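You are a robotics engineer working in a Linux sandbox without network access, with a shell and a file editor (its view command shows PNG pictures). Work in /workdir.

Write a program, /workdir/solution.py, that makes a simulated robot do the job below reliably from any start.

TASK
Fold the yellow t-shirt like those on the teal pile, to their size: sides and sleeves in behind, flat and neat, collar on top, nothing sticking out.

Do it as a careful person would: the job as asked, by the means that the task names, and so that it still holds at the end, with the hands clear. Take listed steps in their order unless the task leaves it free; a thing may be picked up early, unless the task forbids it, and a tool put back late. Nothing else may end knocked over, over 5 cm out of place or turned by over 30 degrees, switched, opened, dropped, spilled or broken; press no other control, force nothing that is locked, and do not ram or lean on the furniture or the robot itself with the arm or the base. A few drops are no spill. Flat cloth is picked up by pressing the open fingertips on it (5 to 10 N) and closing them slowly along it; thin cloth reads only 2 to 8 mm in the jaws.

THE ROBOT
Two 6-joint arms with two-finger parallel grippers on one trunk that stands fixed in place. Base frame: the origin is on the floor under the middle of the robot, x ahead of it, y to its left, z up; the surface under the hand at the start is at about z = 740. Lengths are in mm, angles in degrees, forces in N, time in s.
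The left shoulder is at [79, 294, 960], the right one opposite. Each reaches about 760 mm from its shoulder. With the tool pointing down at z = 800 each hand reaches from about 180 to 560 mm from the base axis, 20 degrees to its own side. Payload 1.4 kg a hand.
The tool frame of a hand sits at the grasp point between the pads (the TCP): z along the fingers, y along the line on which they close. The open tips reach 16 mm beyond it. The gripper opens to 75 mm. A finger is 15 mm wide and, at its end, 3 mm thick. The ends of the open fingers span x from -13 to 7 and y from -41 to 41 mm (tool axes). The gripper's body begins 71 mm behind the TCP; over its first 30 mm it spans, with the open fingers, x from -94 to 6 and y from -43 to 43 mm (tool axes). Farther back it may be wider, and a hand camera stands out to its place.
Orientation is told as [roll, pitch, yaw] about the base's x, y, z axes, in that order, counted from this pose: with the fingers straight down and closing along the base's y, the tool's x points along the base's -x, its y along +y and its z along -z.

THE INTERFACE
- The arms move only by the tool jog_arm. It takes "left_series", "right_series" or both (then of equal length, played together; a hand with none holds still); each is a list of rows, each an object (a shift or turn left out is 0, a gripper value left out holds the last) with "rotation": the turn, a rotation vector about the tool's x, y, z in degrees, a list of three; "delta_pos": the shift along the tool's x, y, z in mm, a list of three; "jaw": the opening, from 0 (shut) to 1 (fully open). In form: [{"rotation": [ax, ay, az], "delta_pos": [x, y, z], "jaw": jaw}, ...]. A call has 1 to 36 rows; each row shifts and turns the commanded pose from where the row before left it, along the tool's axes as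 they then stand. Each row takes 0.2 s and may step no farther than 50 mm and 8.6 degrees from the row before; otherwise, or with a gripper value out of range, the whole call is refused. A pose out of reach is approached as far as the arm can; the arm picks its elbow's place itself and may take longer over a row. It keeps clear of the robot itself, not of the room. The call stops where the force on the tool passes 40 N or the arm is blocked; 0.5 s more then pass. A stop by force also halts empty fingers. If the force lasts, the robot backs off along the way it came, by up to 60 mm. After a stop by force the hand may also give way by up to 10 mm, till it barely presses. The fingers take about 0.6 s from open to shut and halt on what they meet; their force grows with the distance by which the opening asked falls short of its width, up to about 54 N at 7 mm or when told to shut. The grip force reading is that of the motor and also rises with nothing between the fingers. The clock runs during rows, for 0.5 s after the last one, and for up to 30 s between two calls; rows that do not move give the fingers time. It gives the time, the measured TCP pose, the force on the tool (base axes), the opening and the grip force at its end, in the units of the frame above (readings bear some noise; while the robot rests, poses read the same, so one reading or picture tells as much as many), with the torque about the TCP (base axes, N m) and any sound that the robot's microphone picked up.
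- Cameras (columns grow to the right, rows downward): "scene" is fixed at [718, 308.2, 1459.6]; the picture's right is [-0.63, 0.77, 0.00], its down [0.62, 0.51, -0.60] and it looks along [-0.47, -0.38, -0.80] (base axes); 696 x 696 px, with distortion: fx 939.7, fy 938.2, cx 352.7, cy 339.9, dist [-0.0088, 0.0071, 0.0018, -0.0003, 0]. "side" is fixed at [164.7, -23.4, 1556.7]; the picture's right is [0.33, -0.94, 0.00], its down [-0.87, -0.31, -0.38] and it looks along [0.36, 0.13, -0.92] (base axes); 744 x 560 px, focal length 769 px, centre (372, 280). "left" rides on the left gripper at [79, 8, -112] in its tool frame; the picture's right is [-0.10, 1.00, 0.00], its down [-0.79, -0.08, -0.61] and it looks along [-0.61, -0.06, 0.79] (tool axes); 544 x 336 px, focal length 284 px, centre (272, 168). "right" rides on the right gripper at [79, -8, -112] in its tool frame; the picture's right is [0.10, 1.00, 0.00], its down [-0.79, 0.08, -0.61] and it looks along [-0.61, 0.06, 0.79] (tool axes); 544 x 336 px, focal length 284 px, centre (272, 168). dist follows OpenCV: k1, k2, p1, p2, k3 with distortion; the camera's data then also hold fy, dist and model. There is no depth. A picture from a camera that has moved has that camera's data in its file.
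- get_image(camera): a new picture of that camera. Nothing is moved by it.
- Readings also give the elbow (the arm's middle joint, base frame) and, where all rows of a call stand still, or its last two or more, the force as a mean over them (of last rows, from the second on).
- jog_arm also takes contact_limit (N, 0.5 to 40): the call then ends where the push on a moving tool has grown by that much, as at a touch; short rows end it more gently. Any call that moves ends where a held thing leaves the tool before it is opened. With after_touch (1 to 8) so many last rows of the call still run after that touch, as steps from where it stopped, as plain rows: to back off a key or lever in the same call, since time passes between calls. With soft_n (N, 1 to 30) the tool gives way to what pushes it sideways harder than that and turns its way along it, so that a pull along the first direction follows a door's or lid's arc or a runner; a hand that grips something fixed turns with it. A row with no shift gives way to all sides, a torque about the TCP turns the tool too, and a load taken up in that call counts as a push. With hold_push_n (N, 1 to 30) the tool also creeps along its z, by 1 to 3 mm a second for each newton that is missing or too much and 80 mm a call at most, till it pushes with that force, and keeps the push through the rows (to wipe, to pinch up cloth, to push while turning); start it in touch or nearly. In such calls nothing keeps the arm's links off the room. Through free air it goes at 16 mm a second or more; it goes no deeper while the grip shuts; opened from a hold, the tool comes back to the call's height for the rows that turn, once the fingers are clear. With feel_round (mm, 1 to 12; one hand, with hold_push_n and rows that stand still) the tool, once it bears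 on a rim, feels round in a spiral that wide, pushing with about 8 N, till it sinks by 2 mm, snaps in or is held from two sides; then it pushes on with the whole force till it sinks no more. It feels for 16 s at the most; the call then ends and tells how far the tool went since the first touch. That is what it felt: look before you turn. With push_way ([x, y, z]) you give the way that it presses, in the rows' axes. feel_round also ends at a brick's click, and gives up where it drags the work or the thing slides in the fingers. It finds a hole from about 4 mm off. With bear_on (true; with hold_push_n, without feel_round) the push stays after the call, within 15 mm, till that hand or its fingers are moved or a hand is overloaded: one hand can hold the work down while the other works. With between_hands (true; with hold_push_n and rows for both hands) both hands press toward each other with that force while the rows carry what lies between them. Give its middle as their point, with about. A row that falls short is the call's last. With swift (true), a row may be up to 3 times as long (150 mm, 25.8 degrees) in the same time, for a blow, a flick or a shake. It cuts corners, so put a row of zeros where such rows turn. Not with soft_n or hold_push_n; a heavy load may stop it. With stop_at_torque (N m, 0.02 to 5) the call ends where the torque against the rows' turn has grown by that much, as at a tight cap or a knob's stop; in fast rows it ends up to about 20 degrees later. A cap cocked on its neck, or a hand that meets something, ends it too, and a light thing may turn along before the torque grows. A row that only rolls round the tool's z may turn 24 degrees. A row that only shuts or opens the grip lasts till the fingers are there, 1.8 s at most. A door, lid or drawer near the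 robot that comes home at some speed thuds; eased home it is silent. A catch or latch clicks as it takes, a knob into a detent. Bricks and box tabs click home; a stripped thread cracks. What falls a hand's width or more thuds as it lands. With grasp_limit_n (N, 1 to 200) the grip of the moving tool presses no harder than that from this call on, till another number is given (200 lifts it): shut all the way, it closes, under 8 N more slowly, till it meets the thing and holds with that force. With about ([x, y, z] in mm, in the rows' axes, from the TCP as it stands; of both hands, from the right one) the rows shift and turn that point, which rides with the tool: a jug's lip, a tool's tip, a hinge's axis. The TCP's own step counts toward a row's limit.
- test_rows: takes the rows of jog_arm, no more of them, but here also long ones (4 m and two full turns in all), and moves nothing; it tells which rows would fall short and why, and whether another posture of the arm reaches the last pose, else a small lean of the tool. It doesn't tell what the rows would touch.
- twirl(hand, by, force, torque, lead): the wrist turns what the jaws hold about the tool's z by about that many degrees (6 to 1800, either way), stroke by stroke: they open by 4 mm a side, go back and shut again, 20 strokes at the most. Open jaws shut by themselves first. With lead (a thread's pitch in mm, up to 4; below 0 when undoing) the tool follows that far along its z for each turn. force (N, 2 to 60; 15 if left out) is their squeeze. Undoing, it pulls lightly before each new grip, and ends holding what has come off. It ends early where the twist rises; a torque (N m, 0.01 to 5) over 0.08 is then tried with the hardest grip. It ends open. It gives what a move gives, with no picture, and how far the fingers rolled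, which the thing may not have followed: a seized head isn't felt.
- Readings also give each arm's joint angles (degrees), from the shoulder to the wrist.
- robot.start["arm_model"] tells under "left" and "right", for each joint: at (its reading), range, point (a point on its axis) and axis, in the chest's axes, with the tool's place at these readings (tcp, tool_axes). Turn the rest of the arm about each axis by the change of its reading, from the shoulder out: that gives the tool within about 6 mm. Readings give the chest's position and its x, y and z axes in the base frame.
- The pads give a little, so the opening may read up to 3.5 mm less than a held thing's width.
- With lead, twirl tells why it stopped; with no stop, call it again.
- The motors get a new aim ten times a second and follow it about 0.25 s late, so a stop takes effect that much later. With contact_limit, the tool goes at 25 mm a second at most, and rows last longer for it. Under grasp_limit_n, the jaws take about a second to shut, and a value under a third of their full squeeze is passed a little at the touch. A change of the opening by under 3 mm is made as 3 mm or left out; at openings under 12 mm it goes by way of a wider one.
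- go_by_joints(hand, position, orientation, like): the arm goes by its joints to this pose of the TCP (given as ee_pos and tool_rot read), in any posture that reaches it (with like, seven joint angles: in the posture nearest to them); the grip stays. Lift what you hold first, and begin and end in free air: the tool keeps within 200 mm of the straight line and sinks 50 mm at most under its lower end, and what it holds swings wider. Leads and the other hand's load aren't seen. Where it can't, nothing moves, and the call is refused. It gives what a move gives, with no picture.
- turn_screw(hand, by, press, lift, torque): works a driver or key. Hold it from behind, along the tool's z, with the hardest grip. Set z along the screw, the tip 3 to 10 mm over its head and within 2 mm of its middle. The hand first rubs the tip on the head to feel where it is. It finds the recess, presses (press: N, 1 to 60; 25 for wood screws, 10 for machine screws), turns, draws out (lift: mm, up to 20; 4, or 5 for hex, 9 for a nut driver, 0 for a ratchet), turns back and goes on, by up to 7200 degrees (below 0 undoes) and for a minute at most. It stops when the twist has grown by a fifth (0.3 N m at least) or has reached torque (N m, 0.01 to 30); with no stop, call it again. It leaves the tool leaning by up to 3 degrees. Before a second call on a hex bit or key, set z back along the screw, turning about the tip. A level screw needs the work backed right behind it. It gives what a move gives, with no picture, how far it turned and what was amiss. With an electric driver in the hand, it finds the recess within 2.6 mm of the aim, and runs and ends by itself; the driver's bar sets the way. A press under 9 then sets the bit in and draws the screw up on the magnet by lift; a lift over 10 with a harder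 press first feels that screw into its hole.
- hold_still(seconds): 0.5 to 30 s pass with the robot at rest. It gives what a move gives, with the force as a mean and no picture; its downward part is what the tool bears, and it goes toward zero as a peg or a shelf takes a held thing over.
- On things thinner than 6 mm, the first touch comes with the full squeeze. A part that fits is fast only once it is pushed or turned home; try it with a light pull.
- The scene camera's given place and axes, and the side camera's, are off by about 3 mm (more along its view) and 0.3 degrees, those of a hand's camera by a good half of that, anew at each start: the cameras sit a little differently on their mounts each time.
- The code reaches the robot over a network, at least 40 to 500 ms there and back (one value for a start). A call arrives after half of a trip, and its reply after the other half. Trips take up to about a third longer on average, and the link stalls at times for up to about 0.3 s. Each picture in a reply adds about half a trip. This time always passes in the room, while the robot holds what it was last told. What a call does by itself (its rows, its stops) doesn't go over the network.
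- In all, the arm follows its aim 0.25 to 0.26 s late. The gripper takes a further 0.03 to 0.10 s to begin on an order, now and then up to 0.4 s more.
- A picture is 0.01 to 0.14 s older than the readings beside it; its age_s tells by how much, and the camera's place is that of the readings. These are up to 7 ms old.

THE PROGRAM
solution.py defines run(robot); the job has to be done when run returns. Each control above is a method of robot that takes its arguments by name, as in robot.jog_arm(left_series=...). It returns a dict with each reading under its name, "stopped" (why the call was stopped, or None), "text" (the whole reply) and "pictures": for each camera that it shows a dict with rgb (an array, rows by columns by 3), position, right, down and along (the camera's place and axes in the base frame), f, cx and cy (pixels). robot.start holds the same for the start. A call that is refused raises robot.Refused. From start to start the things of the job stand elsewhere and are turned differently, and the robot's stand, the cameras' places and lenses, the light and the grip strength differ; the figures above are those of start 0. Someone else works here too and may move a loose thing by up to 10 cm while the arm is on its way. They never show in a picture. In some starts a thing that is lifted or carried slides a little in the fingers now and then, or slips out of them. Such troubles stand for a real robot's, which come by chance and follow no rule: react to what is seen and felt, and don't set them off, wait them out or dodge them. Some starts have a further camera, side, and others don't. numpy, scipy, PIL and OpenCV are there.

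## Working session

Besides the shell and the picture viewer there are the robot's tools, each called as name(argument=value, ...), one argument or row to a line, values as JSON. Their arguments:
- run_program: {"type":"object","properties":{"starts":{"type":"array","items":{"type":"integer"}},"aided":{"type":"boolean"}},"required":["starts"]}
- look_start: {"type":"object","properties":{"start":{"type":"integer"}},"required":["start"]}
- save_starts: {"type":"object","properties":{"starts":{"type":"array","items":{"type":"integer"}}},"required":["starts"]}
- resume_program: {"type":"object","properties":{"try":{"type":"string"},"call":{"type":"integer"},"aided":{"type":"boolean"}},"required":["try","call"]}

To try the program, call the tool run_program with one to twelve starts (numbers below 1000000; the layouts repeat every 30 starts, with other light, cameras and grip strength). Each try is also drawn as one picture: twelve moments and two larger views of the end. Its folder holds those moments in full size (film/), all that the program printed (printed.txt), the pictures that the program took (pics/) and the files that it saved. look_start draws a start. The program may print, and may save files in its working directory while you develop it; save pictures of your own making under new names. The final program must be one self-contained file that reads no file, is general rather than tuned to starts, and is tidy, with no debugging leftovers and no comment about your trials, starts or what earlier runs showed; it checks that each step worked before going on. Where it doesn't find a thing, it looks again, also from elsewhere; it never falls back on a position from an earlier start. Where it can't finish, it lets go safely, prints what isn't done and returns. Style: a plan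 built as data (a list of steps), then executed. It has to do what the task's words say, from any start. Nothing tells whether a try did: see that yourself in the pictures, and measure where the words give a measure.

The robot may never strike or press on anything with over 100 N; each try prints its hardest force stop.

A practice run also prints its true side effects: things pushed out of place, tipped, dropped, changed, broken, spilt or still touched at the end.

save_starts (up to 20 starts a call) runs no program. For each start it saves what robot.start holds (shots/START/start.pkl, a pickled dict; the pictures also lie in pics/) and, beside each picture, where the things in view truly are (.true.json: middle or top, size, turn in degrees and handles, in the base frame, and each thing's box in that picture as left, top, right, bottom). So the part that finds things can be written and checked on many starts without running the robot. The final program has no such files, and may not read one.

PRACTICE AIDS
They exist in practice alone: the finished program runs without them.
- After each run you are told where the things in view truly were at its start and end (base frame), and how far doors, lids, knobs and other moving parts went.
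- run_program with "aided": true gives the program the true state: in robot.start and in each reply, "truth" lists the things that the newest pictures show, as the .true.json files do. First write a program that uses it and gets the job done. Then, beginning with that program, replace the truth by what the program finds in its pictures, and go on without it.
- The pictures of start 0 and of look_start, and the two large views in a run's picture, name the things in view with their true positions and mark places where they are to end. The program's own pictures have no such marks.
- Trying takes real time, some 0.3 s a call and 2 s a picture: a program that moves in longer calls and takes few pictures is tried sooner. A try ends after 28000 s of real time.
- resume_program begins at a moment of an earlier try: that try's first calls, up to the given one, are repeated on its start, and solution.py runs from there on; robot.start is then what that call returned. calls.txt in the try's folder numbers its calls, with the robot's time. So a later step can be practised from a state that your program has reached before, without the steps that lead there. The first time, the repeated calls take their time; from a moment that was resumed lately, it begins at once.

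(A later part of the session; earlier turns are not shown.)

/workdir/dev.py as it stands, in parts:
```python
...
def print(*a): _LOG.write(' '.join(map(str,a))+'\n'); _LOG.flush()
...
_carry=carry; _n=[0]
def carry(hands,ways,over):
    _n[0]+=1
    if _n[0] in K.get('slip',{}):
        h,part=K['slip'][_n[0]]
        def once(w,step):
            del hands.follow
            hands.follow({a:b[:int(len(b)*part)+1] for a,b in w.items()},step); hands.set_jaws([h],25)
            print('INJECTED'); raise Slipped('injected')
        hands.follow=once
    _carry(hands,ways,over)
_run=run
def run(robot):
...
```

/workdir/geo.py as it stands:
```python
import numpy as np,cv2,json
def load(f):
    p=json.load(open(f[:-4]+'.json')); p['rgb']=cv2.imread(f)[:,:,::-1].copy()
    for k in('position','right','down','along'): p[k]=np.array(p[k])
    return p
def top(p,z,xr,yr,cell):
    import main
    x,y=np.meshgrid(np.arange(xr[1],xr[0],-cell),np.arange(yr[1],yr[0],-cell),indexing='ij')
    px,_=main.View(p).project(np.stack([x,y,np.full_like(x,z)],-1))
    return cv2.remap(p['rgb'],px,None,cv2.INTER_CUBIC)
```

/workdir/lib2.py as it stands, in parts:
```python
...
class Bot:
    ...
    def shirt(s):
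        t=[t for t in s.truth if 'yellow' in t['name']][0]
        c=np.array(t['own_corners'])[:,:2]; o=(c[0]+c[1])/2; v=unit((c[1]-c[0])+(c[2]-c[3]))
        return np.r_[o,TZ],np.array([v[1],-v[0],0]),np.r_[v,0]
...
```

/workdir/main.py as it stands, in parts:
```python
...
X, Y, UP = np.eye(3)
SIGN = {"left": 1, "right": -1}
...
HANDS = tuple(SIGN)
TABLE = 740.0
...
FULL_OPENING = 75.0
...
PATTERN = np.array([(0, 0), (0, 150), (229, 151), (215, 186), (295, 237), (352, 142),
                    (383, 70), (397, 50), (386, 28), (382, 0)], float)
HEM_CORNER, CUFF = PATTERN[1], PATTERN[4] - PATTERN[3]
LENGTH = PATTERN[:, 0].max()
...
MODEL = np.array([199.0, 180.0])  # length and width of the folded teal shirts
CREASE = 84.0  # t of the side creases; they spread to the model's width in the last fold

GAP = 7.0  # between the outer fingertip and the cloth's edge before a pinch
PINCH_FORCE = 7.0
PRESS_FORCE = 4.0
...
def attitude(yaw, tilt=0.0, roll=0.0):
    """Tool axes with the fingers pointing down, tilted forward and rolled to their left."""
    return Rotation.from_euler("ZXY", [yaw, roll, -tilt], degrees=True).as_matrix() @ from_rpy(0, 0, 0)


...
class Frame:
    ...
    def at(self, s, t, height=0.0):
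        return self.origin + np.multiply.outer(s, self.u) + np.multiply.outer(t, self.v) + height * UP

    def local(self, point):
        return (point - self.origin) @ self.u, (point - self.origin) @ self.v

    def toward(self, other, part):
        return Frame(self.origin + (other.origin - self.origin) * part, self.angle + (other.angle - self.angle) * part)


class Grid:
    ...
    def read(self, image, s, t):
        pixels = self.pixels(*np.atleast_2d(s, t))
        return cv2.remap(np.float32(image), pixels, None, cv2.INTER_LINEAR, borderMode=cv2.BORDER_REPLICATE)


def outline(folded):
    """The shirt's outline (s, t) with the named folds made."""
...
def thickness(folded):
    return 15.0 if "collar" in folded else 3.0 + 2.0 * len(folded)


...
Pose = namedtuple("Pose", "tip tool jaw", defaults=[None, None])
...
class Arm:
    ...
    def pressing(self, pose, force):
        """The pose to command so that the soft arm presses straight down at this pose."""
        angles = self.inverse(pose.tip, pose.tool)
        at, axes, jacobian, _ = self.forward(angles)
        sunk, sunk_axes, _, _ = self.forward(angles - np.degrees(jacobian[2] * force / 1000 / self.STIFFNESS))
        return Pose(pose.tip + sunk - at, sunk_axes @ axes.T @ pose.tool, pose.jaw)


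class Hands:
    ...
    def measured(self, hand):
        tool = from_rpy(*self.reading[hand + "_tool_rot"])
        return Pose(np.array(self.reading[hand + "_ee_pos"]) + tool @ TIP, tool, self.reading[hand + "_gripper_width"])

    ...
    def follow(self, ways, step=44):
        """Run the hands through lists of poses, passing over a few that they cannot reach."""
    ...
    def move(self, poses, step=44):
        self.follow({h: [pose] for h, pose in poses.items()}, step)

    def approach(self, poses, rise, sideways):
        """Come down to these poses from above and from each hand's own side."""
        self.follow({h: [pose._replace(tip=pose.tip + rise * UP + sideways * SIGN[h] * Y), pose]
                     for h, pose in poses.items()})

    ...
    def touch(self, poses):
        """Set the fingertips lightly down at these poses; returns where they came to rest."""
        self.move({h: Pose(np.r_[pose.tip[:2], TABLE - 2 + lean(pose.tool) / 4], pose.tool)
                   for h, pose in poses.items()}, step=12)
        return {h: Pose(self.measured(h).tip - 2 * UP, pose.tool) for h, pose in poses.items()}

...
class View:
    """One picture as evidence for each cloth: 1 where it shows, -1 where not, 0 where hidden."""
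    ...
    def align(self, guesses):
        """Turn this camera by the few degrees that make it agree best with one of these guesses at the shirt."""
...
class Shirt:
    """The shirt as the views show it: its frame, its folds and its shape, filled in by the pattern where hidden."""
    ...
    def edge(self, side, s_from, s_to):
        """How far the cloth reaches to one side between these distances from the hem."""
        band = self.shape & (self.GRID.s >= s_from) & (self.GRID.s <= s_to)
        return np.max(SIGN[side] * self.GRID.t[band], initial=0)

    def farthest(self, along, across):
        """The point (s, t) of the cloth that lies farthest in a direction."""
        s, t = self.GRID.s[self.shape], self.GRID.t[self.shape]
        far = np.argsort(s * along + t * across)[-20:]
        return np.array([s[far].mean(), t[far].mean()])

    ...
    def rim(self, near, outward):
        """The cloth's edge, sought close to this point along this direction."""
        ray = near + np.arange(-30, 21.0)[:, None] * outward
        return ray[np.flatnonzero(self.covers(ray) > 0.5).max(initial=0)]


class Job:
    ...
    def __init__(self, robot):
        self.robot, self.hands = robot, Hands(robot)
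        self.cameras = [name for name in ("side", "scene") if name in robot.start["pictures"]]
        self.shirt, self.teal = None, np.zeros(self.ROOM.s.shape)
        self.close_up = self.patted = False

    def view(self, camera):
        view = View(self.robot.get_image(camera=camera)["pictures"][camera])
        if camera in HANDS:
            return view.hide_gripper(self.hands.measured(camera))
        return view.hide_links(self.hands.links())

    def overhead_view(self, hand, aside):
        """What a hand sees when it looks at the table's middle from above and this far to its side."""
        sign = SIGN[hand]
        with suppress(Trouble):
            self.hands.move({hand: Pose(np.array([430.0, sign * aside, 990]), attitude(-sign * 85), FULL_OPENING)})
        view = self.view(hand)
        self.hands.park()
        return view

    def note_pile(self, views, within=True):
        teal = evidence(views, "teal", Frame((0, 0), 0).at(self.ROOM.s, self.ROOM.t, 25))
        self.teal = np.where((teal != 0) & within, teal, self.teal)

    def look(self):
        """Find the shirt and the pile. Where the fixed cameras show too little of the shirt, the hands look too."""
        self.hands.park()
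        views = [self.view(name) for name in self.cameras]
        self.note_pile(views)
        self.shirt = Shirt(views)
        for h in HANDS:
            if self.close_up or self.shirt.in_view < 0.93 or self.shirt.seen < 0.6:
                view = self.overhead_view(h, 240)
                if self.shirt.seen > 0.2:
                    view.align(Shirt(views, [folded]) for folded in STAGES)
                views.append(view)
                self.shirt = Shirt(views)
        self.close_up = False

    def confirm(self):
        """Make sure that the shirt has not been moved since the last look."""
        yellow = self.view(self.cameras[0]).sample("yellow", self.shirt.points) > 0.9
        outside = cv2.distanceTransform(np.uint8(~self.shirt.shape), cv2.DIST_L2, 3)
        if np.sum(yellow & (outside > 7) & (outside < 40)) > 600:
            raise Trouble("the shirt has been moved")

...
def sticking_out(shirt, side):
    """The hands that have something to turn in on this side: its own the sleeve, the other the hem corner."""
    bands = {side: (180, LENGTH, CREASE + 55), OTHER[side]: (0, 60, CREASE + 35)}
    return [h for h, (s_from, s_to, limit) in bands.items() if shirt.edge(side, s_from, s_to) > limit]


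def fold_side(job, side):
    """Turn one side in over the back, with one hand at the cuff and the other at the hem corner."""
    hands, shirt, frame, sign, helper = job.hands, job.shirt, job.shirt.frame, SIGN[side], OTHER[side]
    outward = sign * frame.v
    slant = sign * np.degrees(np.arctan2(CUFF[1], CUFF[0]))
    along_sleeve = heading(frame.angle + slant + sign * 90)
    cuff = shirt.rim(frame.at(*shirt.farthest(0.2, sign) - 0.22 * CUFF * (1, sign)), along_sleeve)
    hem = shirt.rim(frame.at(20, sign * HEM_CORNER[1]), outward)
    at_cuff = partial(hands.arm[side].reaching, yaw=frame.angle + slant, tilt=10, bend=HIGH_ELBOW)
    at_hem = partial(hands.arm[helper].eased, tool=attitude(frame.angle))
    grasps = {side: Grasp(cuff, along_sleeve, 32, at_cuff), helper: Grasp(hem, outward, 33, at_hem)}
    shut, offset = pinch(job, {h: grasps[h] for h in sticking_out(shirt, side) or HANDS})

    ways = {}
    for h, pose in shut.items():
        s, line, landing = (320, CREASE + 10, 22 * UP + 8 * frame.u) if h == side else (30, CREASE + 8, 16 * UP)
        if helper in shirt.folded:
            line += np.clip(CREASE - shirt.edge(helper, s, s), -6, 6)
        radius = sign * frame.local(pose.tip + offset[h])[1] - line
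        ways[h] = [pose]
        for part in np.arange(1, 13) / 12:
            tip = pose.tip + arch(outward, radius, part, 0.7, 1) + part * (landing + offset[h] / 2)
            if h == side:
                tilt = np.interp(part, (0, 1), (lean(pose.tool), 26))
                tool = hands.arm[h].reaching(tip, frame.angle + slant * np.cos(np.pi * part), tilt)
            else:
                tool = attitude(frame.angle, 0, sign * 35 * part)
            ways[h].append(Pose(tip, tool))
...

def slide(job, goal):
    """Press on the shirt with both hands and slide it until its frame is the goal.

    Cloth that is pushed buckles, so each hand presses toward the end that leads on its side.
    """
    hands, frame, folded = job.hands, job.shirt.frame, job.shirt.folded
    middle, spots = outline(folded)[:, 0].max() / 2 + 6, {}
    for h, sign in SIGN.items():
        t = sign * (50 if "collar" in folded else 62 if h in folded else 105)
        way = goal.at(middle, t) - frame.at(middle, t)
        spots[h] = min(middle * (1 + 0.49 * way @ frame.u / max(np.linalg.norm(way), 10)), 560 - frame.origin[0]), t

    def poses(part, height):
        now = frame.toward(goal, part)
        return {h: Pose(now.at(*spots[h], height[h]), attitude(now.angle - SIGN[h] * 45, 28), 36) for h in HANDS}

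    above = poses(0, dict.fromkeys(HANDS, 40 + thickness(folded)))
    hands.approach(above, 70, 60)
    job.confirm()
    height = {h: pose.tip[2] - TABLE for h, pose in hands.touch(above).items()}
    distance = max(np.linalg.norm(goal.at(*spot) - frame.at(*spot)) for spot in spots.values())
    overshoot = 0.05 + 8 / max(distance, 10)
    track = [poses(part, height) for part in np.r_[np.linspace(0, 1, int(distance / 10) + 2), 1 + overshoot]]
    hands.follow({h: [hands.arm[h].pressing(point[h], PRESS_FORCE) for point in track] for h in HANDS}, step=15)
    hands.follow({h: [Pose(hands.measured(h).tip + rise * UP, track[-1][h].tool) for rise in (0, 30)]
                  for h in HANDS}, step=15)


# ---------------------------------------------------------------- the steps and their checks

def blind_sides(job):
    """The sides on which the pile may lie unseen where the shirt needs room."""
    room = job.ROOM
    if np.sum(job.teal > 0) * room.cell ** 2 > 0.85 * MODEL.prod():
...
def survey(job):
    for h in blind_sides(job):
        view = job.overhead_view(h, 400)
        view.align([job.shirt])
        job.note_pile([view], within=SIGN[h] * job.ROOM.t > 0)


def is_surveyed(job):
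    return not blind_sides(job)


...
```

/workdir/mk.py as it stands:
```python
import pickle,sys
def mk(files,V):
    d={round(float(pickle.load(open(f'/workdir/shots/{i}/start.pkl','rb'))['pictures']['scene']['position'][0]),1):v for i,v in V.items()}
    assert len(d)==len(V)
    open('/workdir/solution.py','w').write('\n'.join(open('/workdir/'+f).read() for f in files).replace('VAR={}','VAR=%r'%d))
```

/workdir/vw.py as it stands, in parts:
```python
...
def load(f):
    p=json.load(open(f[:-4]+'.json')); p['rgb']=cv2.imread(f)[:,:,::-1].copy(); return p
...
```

```bash
cd /workdir && python3 - <<'E'
s=open('main.py').read()
def rep(a,b):
    global s
    assert s.count(a)==1,a
    s=s.replace(a,b)
rep('''    def overhead_view(self, hand, aside):
        """What a hand sees when it looks at the table's middle from above and this far to its side."""
        sign = SIGN[hand]
        with suppress(Trouble):
            self.hands.move({hand: Pose(np.array([430.0, sign * aside, 990]), attitude(-sign * 85), FULL_OPENING)})
''','''    def overhead_view(self, hand):
        """What a hand sees of its side of the table from above."""
        sign = SIGN[hand]
        with suppress(Trouble):
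            self.hands.move({hand: Pose(np.array([430.0, sign * 240, 990]), attitude(-sign * 85), FULL_OPENING)})
''')
rep('self.overhead_view(h, 240)','self.overhead_view(h)')
rep('''        view = job.overhead_view(h, 400)
        view.align([job.shirt])
        job.note_pile([view], within=SIGN[h] * job.ROOM.t > 0)


def is_surveyed(job):
    return not blind_sides(job)
''','''        view = job.overhead_view(h)
        view.align([job.shirt])
        job.note_pile([view], within=SIGN[h] * job.ROOM.t > 0)
    job.surveyed = True


def is_surveyed(job):
    return job.surveyed or not blind_sides(job)
''')
rep('self.close_up = self.patted = False','self.close_up = self.surveyed = self.patted = False')
rep('(0, 60, CREASE + 35)','(0, 60, CREASE + 20)')
rep('''    hem = shirt.rim(frame.at(20, sign * HEM_CORNER[1]), outward)
''','''    near_hem = min(shirt.farthest(-1, 0.5 * sign)[0], 20) + 19
    hem = frame.at(near_hem, sign * shirt.edge(side, near_hem - 1, near_hem + 1))
''')
rep('HEM_CORNER, CUFF = PATTERN[1], PATTERN[4] - PATTERN[3]','CUFF = PATTERN[4] - PATTERN[3]')
rep('''        radius = sign * frame.local(pose.tip + offset[h])[1] - line
''','''        held = sign * frame.local(pose.tip + offset[h])[1]
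        radius = max(held - line, (held - LANDING_LIMIT) / 2, 10)
''')
rep('''CREASE = 84.0  # t of the side creases; they spread to the model's width in the last fold
''','''CREASE = 84.0  # t of the side creases; they spread to the model's width in the last fold
LANDING_LIMIT = 63.0  # t beyond which a pinch leaves so narrow a flap that it springs back
''')
old=s[s.index('def slide(job, goal):'):s.index('# ---------------------------------------------------------------- the steps and their checks')]
new='''def slide(job, goal):
    """Press on the shirt with both hands and slide it until its frame is the goal.

    Cloth that is pushed buckles, so each hand presses toward the end that leads on its side,
    and only a hand that pulls goes on beyond the goal to make up for its slip.
    """
    hands, frame, folded = job.hands, job.shirt.frame, job.shirt.folded
    middle, spots, pull = outline(folded)[:, 0].max() / 2 + 6, {}, {}
    for h, sign in SIGN.items():
        t = 50 if "collar" in folded else 62 if h in folded else 105
        way = goal.at(middle, sign * t) - frame.at(middle, sign * t)
        ahead, outward = np.array([frame.u, sign * frame.v]) @ way / max(np.linalg.norm(way), 10)
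        s = min(middle * (1 + 0.49 * ahead), 560 - frame.origin[0])
        spots[h], pull[h] = (s, sign * max(t + 35 * min(outward, 0), 50)), min(1 + outward, 1.2)

    def pose(hand, part, height):
        now = frame.toward(goal, part)
        return Pose(now.at(*spots[hand], height), attitude(now.angle - SIGN[hand] * 45, 28), 36)

    above = {h: pose(h, 0, 40 + thickness(folded)) for h in HANDS}
    hands.approach(above, 70, 60)
    job.confirm()
    rest = hands.touch(above)
    distance = max(10, *(np.linalg.norm(goal.at(*spot) - frame.at(*spot)) for spot in spots.values()))
    ends = {h: 1 + pull[h] * (0.05 + 8 / distance) for h in HANDS}
    tracks = {h: [pose(h, part, rest[h].tip[2] - TABLE) for part in np.linspace(0, end, int(distance / 10) + 3)]
              for h, end in ends.items()}
    hands.follow({h: [hands.arm[h].pressing(point, PRESS_FORCE) for point in tracks[h]] for h in HANDS}, step=15)
    hands.follow({h: [Pose(hands.measured(h).tip + rise * UP, tracks[h][-1].tool) for rise in (0, 30)]
                  for h in HANDS}, step=15)


'''
s=s.replace(old,new)
open('main.py','w').write(s)
d=open('dev.py').read()
d=d.replace("    _carry(hands,ways,over)\n","""    if _n[0] in K.get('short',{}):
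        h,part=K['short'][_n[0]]; p0=ways[h][0].tip; ways[h]=[p._replace(tip=p0+(p.tip-p0)*(part,part,1)) for p in ways[h]]; print('INJECTED short')
    _carry(hands,ways,over)
""")
open('dev.py','w').write(d)
E
awk 'length>120' main.py | wc -l
python3 - <<'E'
# hem corner estimate on logged looks
import glob,re,numpy as np,pickle
import main as M
from vw import load
for f,st in (('runs/033_start16/pics/078_side.png',('right',)),('runs/033_start16/pics/102_side.png',('left','right')),('runs/033_start16/pics/036_side.png',()),('runs/033_start600496/pics/083_side.png',('right',)),('runs/033_start600496/pics/103_side.png',('left','right'))):
    sh=M.Shirt([M.View(load(f))])
    for side,sg in M.SIGN.items():
        c=sh.farthest(-1,0.5*sg); n=min(c[0],20)+19; print(f[-25:],sh.folded,side,c.round(),round(n),sh.edge(side,n-1,n+1),sh.edge(side,0,60),M.sticking_out(sh,side))
E
```

```text
0
start16/pics/078_side.png ('right',) left [ 22. 147.] 39 149.0 150.0 ['left', 'right']
start16/pics/078_side.png ('right',) right [  4. -68.] 23 73.0 76.0 []
start16/pics/102_side.png ('left', 'right') left [  7. 105.] 26 108.0 109.0 ['right']
start16/pics/102_side.png ('left', 'right') right [  5. -87.] 24 91.0 92.0 []
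start16/pics/036_side.png () left [  1. 147.] 20 150.0 150.0 ['left', 'right']
start16/pics/036_side.png () right [   2. -146.] 21 149.0 149.0 ['right', 'left']
t600496/pics/083_side.png ('right',) left [ 20. 145.] 39 147.0 148.0 ['left', 'right']
t600496/pics/083_side.png ('right',) right [  4. -67.] 23 72.0 74.0 []
t600496/pics/103_side.png ('left', 'right') left [ 7. 81.] 26 85.0 90.0 []
t600496/pics/103_side.png ('left', 'right') right [  3. -83.] 22 87.0 88.0 []
```

save_starts(
  starts=[46,76,106,136,49,59],
)

```text
shots/46: start.pkl, pics/000_scene.true.json, pics/000_right.true.json, pics/000_left.true.json, pics/000_side.true.json
shots/76: start.pkl, pics/000_scene.true.json, pics/000_right.true.json, pics/000_left.true.json, pics/000_side.true.json
shots/106: start.pkl, pics/000_scene.true.json, pics/000_right.true.json, pics/000_left.true.json, pics/000_side.true.json
shots/136: start.pkl, pics/000_scene.true.json, pics/000_right.true.json, pics/000_left.true.json, pics/000_side.true.json
shots/49: start.pkl, pics/000_scene.true.json, pics/000_right.true.json, pics/000_left.true.json, pics/000_side.true.json
shots/59: start.pkl, pics/000_scene.true.json, pics/000_right.true.json, pics/000_left.true.json, pics/000_side.true.json
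```

```bash
cd /workdir && python3 -c "
from mk import mk
mk(['main.py','dev.py'],{3:{'short':{2:('right',0.45)}},13:{'short':{1:('left',0.45)}}})
"
```

```text
(no output)
```

run_program(
  starts=[16,600496,46,76,106,136,49,59,9,0,3,13],
  aided=true,
)

```text
start 16: the program ran to its end; ended at 173 s after 105 calls; force stops 0; side effects: none; picture: runs/035_start16/film.png
truly, at the start (base frame, mm): yellow t-shirt middle [525.0, 110.0, 742.0], its own corners (two of the hem, then the upper outer ends) [[329.0, -52.0, 742.0], [311.0, 249.0, 742.0], [612.0, 346.0, 743.0], [639.0, -113.0, 743.0]], the middle of its top edge [705.0, 121.0, 742.0], 100% lying open; folded teal t-shirt middle [537.0, -263.0, 770.0], turned -93.0 degrees; folded teal t-shirt middle [542.0, -258.0, 750.0], turned -95.0 degrees
truly, at the end (base frame, mm): yellow t-shirt middle [396.0, -6.0, 750.0], its own corners (two of the hem, then the upper outer ends) [[310.0, -25.0, 750.0], [309.0, 41.0, 750.0], [373.0, -41.0, 750.0], [361.0, 45.0, 755.0]], the middle of its top edge [299.0, -11.0, 746.0], 29% lying open; glazed lid middle [464.0, 645.0, 758.0], turned 0.0 degrees; folded teal t-shirt middle [537.0, -263.0, 770.0], turned -93.0 degrees; folded teal t-shirt middle [542.0, -258.0, 750.0], turned -95.0 degrees; short divider middle [464.0, 825.0, 770.0], turned 0.0 degrees; divider rack middle [464.0, 825.0, 753.0], turned -90.0 degrees

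start 600496: the program ran to its end; ended at 181 s after 113 calls; force stops 0; side effects: none; picture: runs/035_start600496/film.png
truly, at the start (base frame, mm): yellow t-shirt middle [525.0, 110.0, 742.0], its own corners (two of the hem, then the upper outer ends) [[329.0, -52.0, 742.0], [311.0, 249.0, 742.0], [612.0, 346.0, 743.0], [639.0, -113.0, 743.0]], the middle of its top edge [705.0, 121.0, 742.0], 100% lying open; folded teal t-shirt middle [537.0, -263.0, 770.0], turned -93.0 degrees; folded teal t-shirt middle [542.0, -258.0, 750.0], turned -95.0 degrees
truly, at the end (base frame, mm): yellow t-shirt middle [398.0, -1.0, 751.0], its own corners (two of the hem, then the upper outer ends) [[311.0, -30.0, 749.0], [317.0, 24.0, 751.0], [377.0, -40.0, 751.0], [368.0, 57.0, 758.0]], the middle of its top edge [303.0, -10.0, 746.0], 27% lying open; glazed lid middle [464.0, 645.0, 758.0], turned 0.0 degrees; folded teal t-shirt middle [537.0, -263.0, 770.0], turned -93.0 degrees; folded teal t-shirt middle [542.0, -258.0, 750.0], turned -95.0 degrees

start 46: the program ran to its end; ended at 195 s after 107 calls; force stops 0; side effects: none; picture: runs/035_start46/film.png
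truly, at the start (base frame, mm): yellow t-shirt middle [525.0, 110.0, 742.0], its own corners (two of the hem, then the upper outer ends) [[329.0, -52.0, 742.0], [311.0, 249.0, 742.0], [612.0, 346.0, 743.0], [639.0, -113.0, 743.0]], the middle of its top edge [705.0, 121.0, 742.0], 100% lying open; folded teal t-shirt middle [537.0, -263.0, 770.0], turned -93.0 degrees; folded teal t-shirt middle [542.0, -258.0, 750.0], turned -95.0 degrees
truly, at the end (base frame, mm): yellow t-shirt middle [398.0, -7.0, 751.0], its own corners (two of the hem, then the upper outer ends) [[299.0, -45.0, 754.0], [295.0, 15.0, 754.0], [396.0, -47.0, 749.0], [373.0, 41.0, 757.0]], the middle of its top edge [309.0, -4.0, 751.0], 28% lying open; glazed lid middle [464.0, 645.0, 758.0], turned 0.0 degrees; folded teal t-shirt middle [537.0, -263.0, 770.0], turned -93.0 degrees; folded teal t-shirt middle [542.0, -258.0, 750.0], turned -95.0 degrees; short divider middle [464.0, 825.0, 770.0], turned 0.0 degrees; divider rack middle [464.0, 825.0, 753.0], turned -90.0 degrees

start 76: the program ran to its end; ended at 185 s after 101 calls; force stops 0; side effects: none; picture: runs/035_start76/film.png
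truly, at the start (base frame, mm): yellow t-shirt middle [525.0, 110.0, 742.0], its own corners (two of the hem, then the upper outer ends) [[329.0, -52.0, 742.0], [312.0, 249.0, 742.0], [612.0, 346.0, 743.0], [639.0, -114.0, 743.0]], the middle of its top edge [705.0, 121.0, 742.0], 100% lying open; folded teal t-shirt middle [537.0, -263.0, 770.0], turned -93.0 degrees; folded teal t-shirt middle [542.0, -258.0, 750.0], turned -95.0 degrees
truly, at the end (base frame, mm): yellow t-shirt middle [398.0, -5.0, 752.0], its own corners (two of the hem, then the upper outer ends) [[308.0, -24.0, 755.0], [314.0, 35.0, 751.0], [407.0, 9.0, 745.0], [368.0, 28.0, 755.0]], the middle of its top edge [304.0, -20.0, 757.0], 29% lying open; glazed lid middle [464.0, 645.0, 758.0], turned 0.0 degrees; folded teal t-shirt middle [537.0, -263.0, 770.0], turned -93.0 degrees; folded teal t-shirt middle [542.0, -258.0, 750.0], turned -95.0 degrees

start 106: the program ran to its end; ended at 195 s after 108 calls; force stops 0; side effects: none; picture: runs/035_start106/film.png
truly, at the start (base frame, mm): yellow t-shirt middle [525.0, 110.0, 742.0], its own corners (two of the hem, then the upper outer ends) [[329.0, -52.0, 742.0], [311.0, 249.0, 742.0], [612.0, 346.0, 743.0], [639.0, -113.0, 743.0]], the middle of its top edge [705.0, 121.0, 742.0], 100% lying open; folded teal t-shirt middle [537.0, -263.0, 770.0], turned -93.0 degrees; folded teal t-shirt middle [542.0, -258.0, 750.0], turned -95.0 degrees
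truly, at the end (base frame, mm): yellow t-shirt middle [394.0, -6.0, 751.0], its own corners (two of the hem, then the upper outer ends) [[305.0, -31.0, 755.0], [308.0, 40.0, 751.0], [367.0, -56.0, 752.0], [368.0, 29.0, 750.0]], the middle of its top edge [300.0, -14.0, 751.0], 28% lying open; folded teal t-shirt middle [537.0, -263.0, 770.0], turned -93.0 degrees; folded teal t-shirt middle [542.0, -258.0, 750.0], turned -95.0 degrees

start 136: the program ran to its end; ended at 160 s after 92 calls; force stops 0; side effects: none; picture: runs/035_start136/film.png
truly, at the start (base frame, mm): yellow t-shirt middle [525.0, 110.0, 742.0], its own corners (two of the hem, then the upper outer ends) [[329.0, -52.0, 742.0], [312.0, 249.0, 742.0], [612.0, 346.0, 743.0], [639.0, -114.0, 743.0]], the middle of its top edge [705.0, 121.0, 742.0], 100% lying open; folded teal t-shirt middle [537.0, -263.0, 770.0], turned -93.0 degrees; folded teal t-shirt middle [542.0, -258.0, 750.0], turned -95.0 degrees; glazed lid middle [464.0, 645.0, 758.0], turned 0.0 degrees
truly, at the end (base frame, mm): yellow t-shirt middle [400.0, -5.0, 751.0], its own corners (two of the hem, then the upper outer ends) [[308.0, -24.0, 750.0], [308.0, 31.0, 755.0], [392.0, -41.0, 749.0], [371.0, 40.0, 754.0]], the middle of its top edge [307.0, -11.0, 749.0], 28% lying open; glazed lid middle [464.0, 645.0, 758.0], turned 0.0 degrees; folded teal t-shirt middle [537.0, -263.0, 770.0], turned -93.0 degrees; folded teal t-shirt middle [542.0, -258.0, 750.0], turned -95.0 degrees

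start 49: the program ran to its end; ended at 261 s after 126 calls; force stops 0; side effects: none; picture: runs/035_start49/film.png
truly, at the start (base frame, mm): yellow t-shirt middle [415.0, 134.0, 742.0], its own corners (two of the hem, then the upper outer ends) [[258.0, -65.0, 742.0], [178.0, 225.0, 742.0], [452.0, 383.0, 743.0], [574.0, -61.0, 743.0]], the middle of its top edge [589.0, 182.0, 742.0], 100% lying open; folded teal t-shirt middle [314.0, -244.0, 770.0], turned -96.0 degrees; folded teal t-shirt middle [320.0, -239.0, 750.0], turned -98.0 degrees
truly, at the end (base frame, mm): yellow t-shirt middle [398.0, 5.0, 751.0], its own corners (two of the hem, then the upper outer ends) [[315.0, -33.0, 749.0], [311.0, 33.0, 750.0], [369.0, -45.0, 750.0], [365.0, 55.0, 755.0]], the middle of its top edge [303.0, 1.0, 745.0], 27% lying open; glazed lid middle [364.0, 645.0, 758.0], turned 0.0 degrees; folded teal t-shirt middle [314.0, -244.0, 770.0], turned -96.0 degrees; folded teal t-shirt middle [320.0, -239.0, 750.0], turned -98.0 degrees

start 59: the program ran to its end; ended at 195 s after 104 calls; force stops 0; side effects: none; picture: runs/035_start59/film.png
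truly, at the start (base frame, mm): yellow t-shirt middle [463.0, 146.0, 742.0], its own corners (two of the hem, then the upper outer ends) [[290.0, -41.0, 742.0], [233.0, 255.0, 742.0], [518.0, 391.0, 743.0], [606.0, -61.0, 743.0]], the middle of its top edge [639.0, 180.0, 742.0], 100% lying open; folded teal t-shirt middle [378.0, -245.0, 770.0], turned -85.0 degrees; folded teal t-shirt middle [384.0, -238.0, 750.0], turned -88.0 degrees
truly, at the end (base frame, mm): yellow t-shirt middle [392.0, 4.0, 751.0], its own corners (two of the hem, then the upper outer ends) [[298.0, -24.0, 753.0], [301.0, 35.0, 756.0], [390.0, -37.0, 749.0], [362.0, 39.0, 754.0]], the middle of its top edge [298.0, 1.0, 751.0], 27% lying open; folded teal t-shirt middle [378.0, -245.0, 770.0], turned -85.0 degrees; folded teal t-shirt middle [384.0, -238.0, 750.0], turned -88.0 degrees

start 9: the program ran to its end; ended at 199 s after 107 calls; force stops 0; side effects: none; picture: runs/035_start9/film.png
truly, at the start (base frame, mm): yellow t-shirt middle [395.0, 121.0, 742.0], its own corners (two of the hem, then the upper outer ends) [[187.0, -26.0, 742.0], [192.0, 275.0, 742.0], [500.0, 350.0, 743.0], [492.0, -111.0, 743.0]], the middle of its top edge [575.0, 118.0, 742.0], 100% lying open; folded teal t-shirt middle [312.0, -290.0, 770.0], turned -84.0 degrees; folded teal t-shirt middle [318.0, -282.0, 750.0], turned -87.0 degrees; glazed lid middle [364.0, 645.0, 758.0], turned 0.0 degrees
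truly, at the end (base frame, mm): yellow t-shirt middle [394.0, 3.0, 751.0], its own corners (two of the hem, then the upper outer ends) [[301.0, -36.0, 752.0], [310.0, 37.0, 750.0], [362.0, -39.0, 753.0], [376.0, 61.0, 755.0]], the middle of its top edge [298.0, 15.0, 747.0], 28% lying open; folded teal t-shirt middle [312.0, -290.0, 770.0], turned -84.0 degrees; folded teal t-shirt middle [318.0, -282.0, 750.0], turned -87.0 degrees; glazed lid middle [364.0, 645.0, 758.0], turned 0.0 degrees

start 0: the program ran to its end; ended at 163 s after 103 calls; force stops 0; side effects: none; picture: runs/035_start0/film.png
truly, at the start (base frame, mm): yellow t-shirt middle [558.0, 68.0, 742.0], its own corners (two of the hem, then the upper outer ends) [[360.0, -92.0, 742.0], [346.0, 209.0, 742.0], [648.0, 303.0, 743.0], [670.0, -157.0, 743.0]], the middle of its top edge [738.0, 77.0, 742.0], 100% lying open; folded teal t-shirt middle [542.0, -320.0, 770.0], turned -96.0 degrees; folded teal t-shirt middle [547.0, -315.0, 750.0], turned -98.0 degrees
truly, at the end (base frame, mm): yellow t-shirt middle [387.0, 1.0, 751.0], its own corners (two of the hem, then the upper outer ends) [[300.0, -35.0, 750.0], [310.0, 47.0, 749.0], [363.0, -32.0, 747.0], [365.0, 34.0, 751.0]], the middle of its top edge [292.0, 14.0, 749.0], 30% lying open; glazed lid middle [464.0, 595.0, 758.0], turned 0.0 degrees; folded teal t-shirt middle [542.0, -320.0, 770.0], turned -96.0 degrees; folded teal t-shirt middle [547.0, -315.0, 750.0], turned -98.0 degrees

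start 3: the program ran to its end; ended at 166 s after 87 calls; force stops 0; side effects: none; picture: runs/035_start3/film.png
truly, at the start (base frame, mm): yellow t-shirt middle [483.0, 50.0, 742.0], its own corners (two of the hem, then the upper outer ends) [[256.0, -64.0, 742.0], [306.0, 233.0, 742.0], [621.0, 260.0, 743.0], [544.0, -194.0, 743.0]], the middle of its top edge [660.0, 20.0, 742.0], 100% lying open; folded teal t-shirt middle [452.0, -371.0, 770.0], turned -110.0 degrees; folded teal t-shirt middle [455.0, -369.0, 750.0], turned -112.0 degrees
truly, at the end (base frame, mm): yellow t-shirt middle [397.0, -6.0, 750.0], its own corners (two of the hem, then the upper outer ends) [[311.0, -46.0, 751.0], [312.0, 69.0, 752.0], [379.0, -22.0, 745.0], [369.0, 39.0, 751.0]], the middle of its top edge [299.0, -16.0, 743.0], 32% lying open; folded teal t-shirt middle [452.0, -371.0, 770.0], turned -110.0 degrees; folded teal t-shirt middle [455.0, -369.0, 750.0], turned -112.0 degrees

start 13: the program ran to its end; ended at 157 s after 79 calls; force stops 0; side effects: none; picture: runs/035_start13/film.png
truly, at the start (base frame, mm): yellow t-shirt middle [494.0, 53.0, 742.0], its own corners (two of the hem, then the upper outer ends) [[296.0, -106.0, 742.0], [282.0, 194.0, 742.0], [584.0, 288.0, 743.0], [605.0, -172.0, 743.0]], the middle of its top edge [674.0, 62.0, 742.0], 100% lying open; folded teal t-shirt middle [360.0, -417.0, 770.0], turned -93.0 degrees; folded teal t-shirt middle [365.0, -412.0, 750.0], turned -95.0 degrees
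truly, at the end (base frame, mm): yellow t-shirt middle [386.0, 1.0, 751.0], its own corners (two of the hem, then the upper outer ends) [[293.0, -44.0, 753.0], [308.0, 24.0, 749.0], [345.0, -28.0, 745.0], [361.0, 38.0, 753.0]], the middle of its top edge [296.0, -12.0, 748.0], 28% lying open; folded teal t-shirt middle [360.0, -417.0, 770.0], turned -93.0 degrees; folded teal t-shirt middle [365.0, -412.0, 750.0], turned -95.0 degrees; glazed lid middle [414.0, 545.0, 758.0], turned 0.0 degrees; short divider middle [414.0, 725.0, 770.0], turned 0.0 degrees; divider rack middle [414.0, 725.0, 753.0], turned -90.0 degrees; short divider middle [414.0, 757.0, 770.0], turned 0.0 degrees
```

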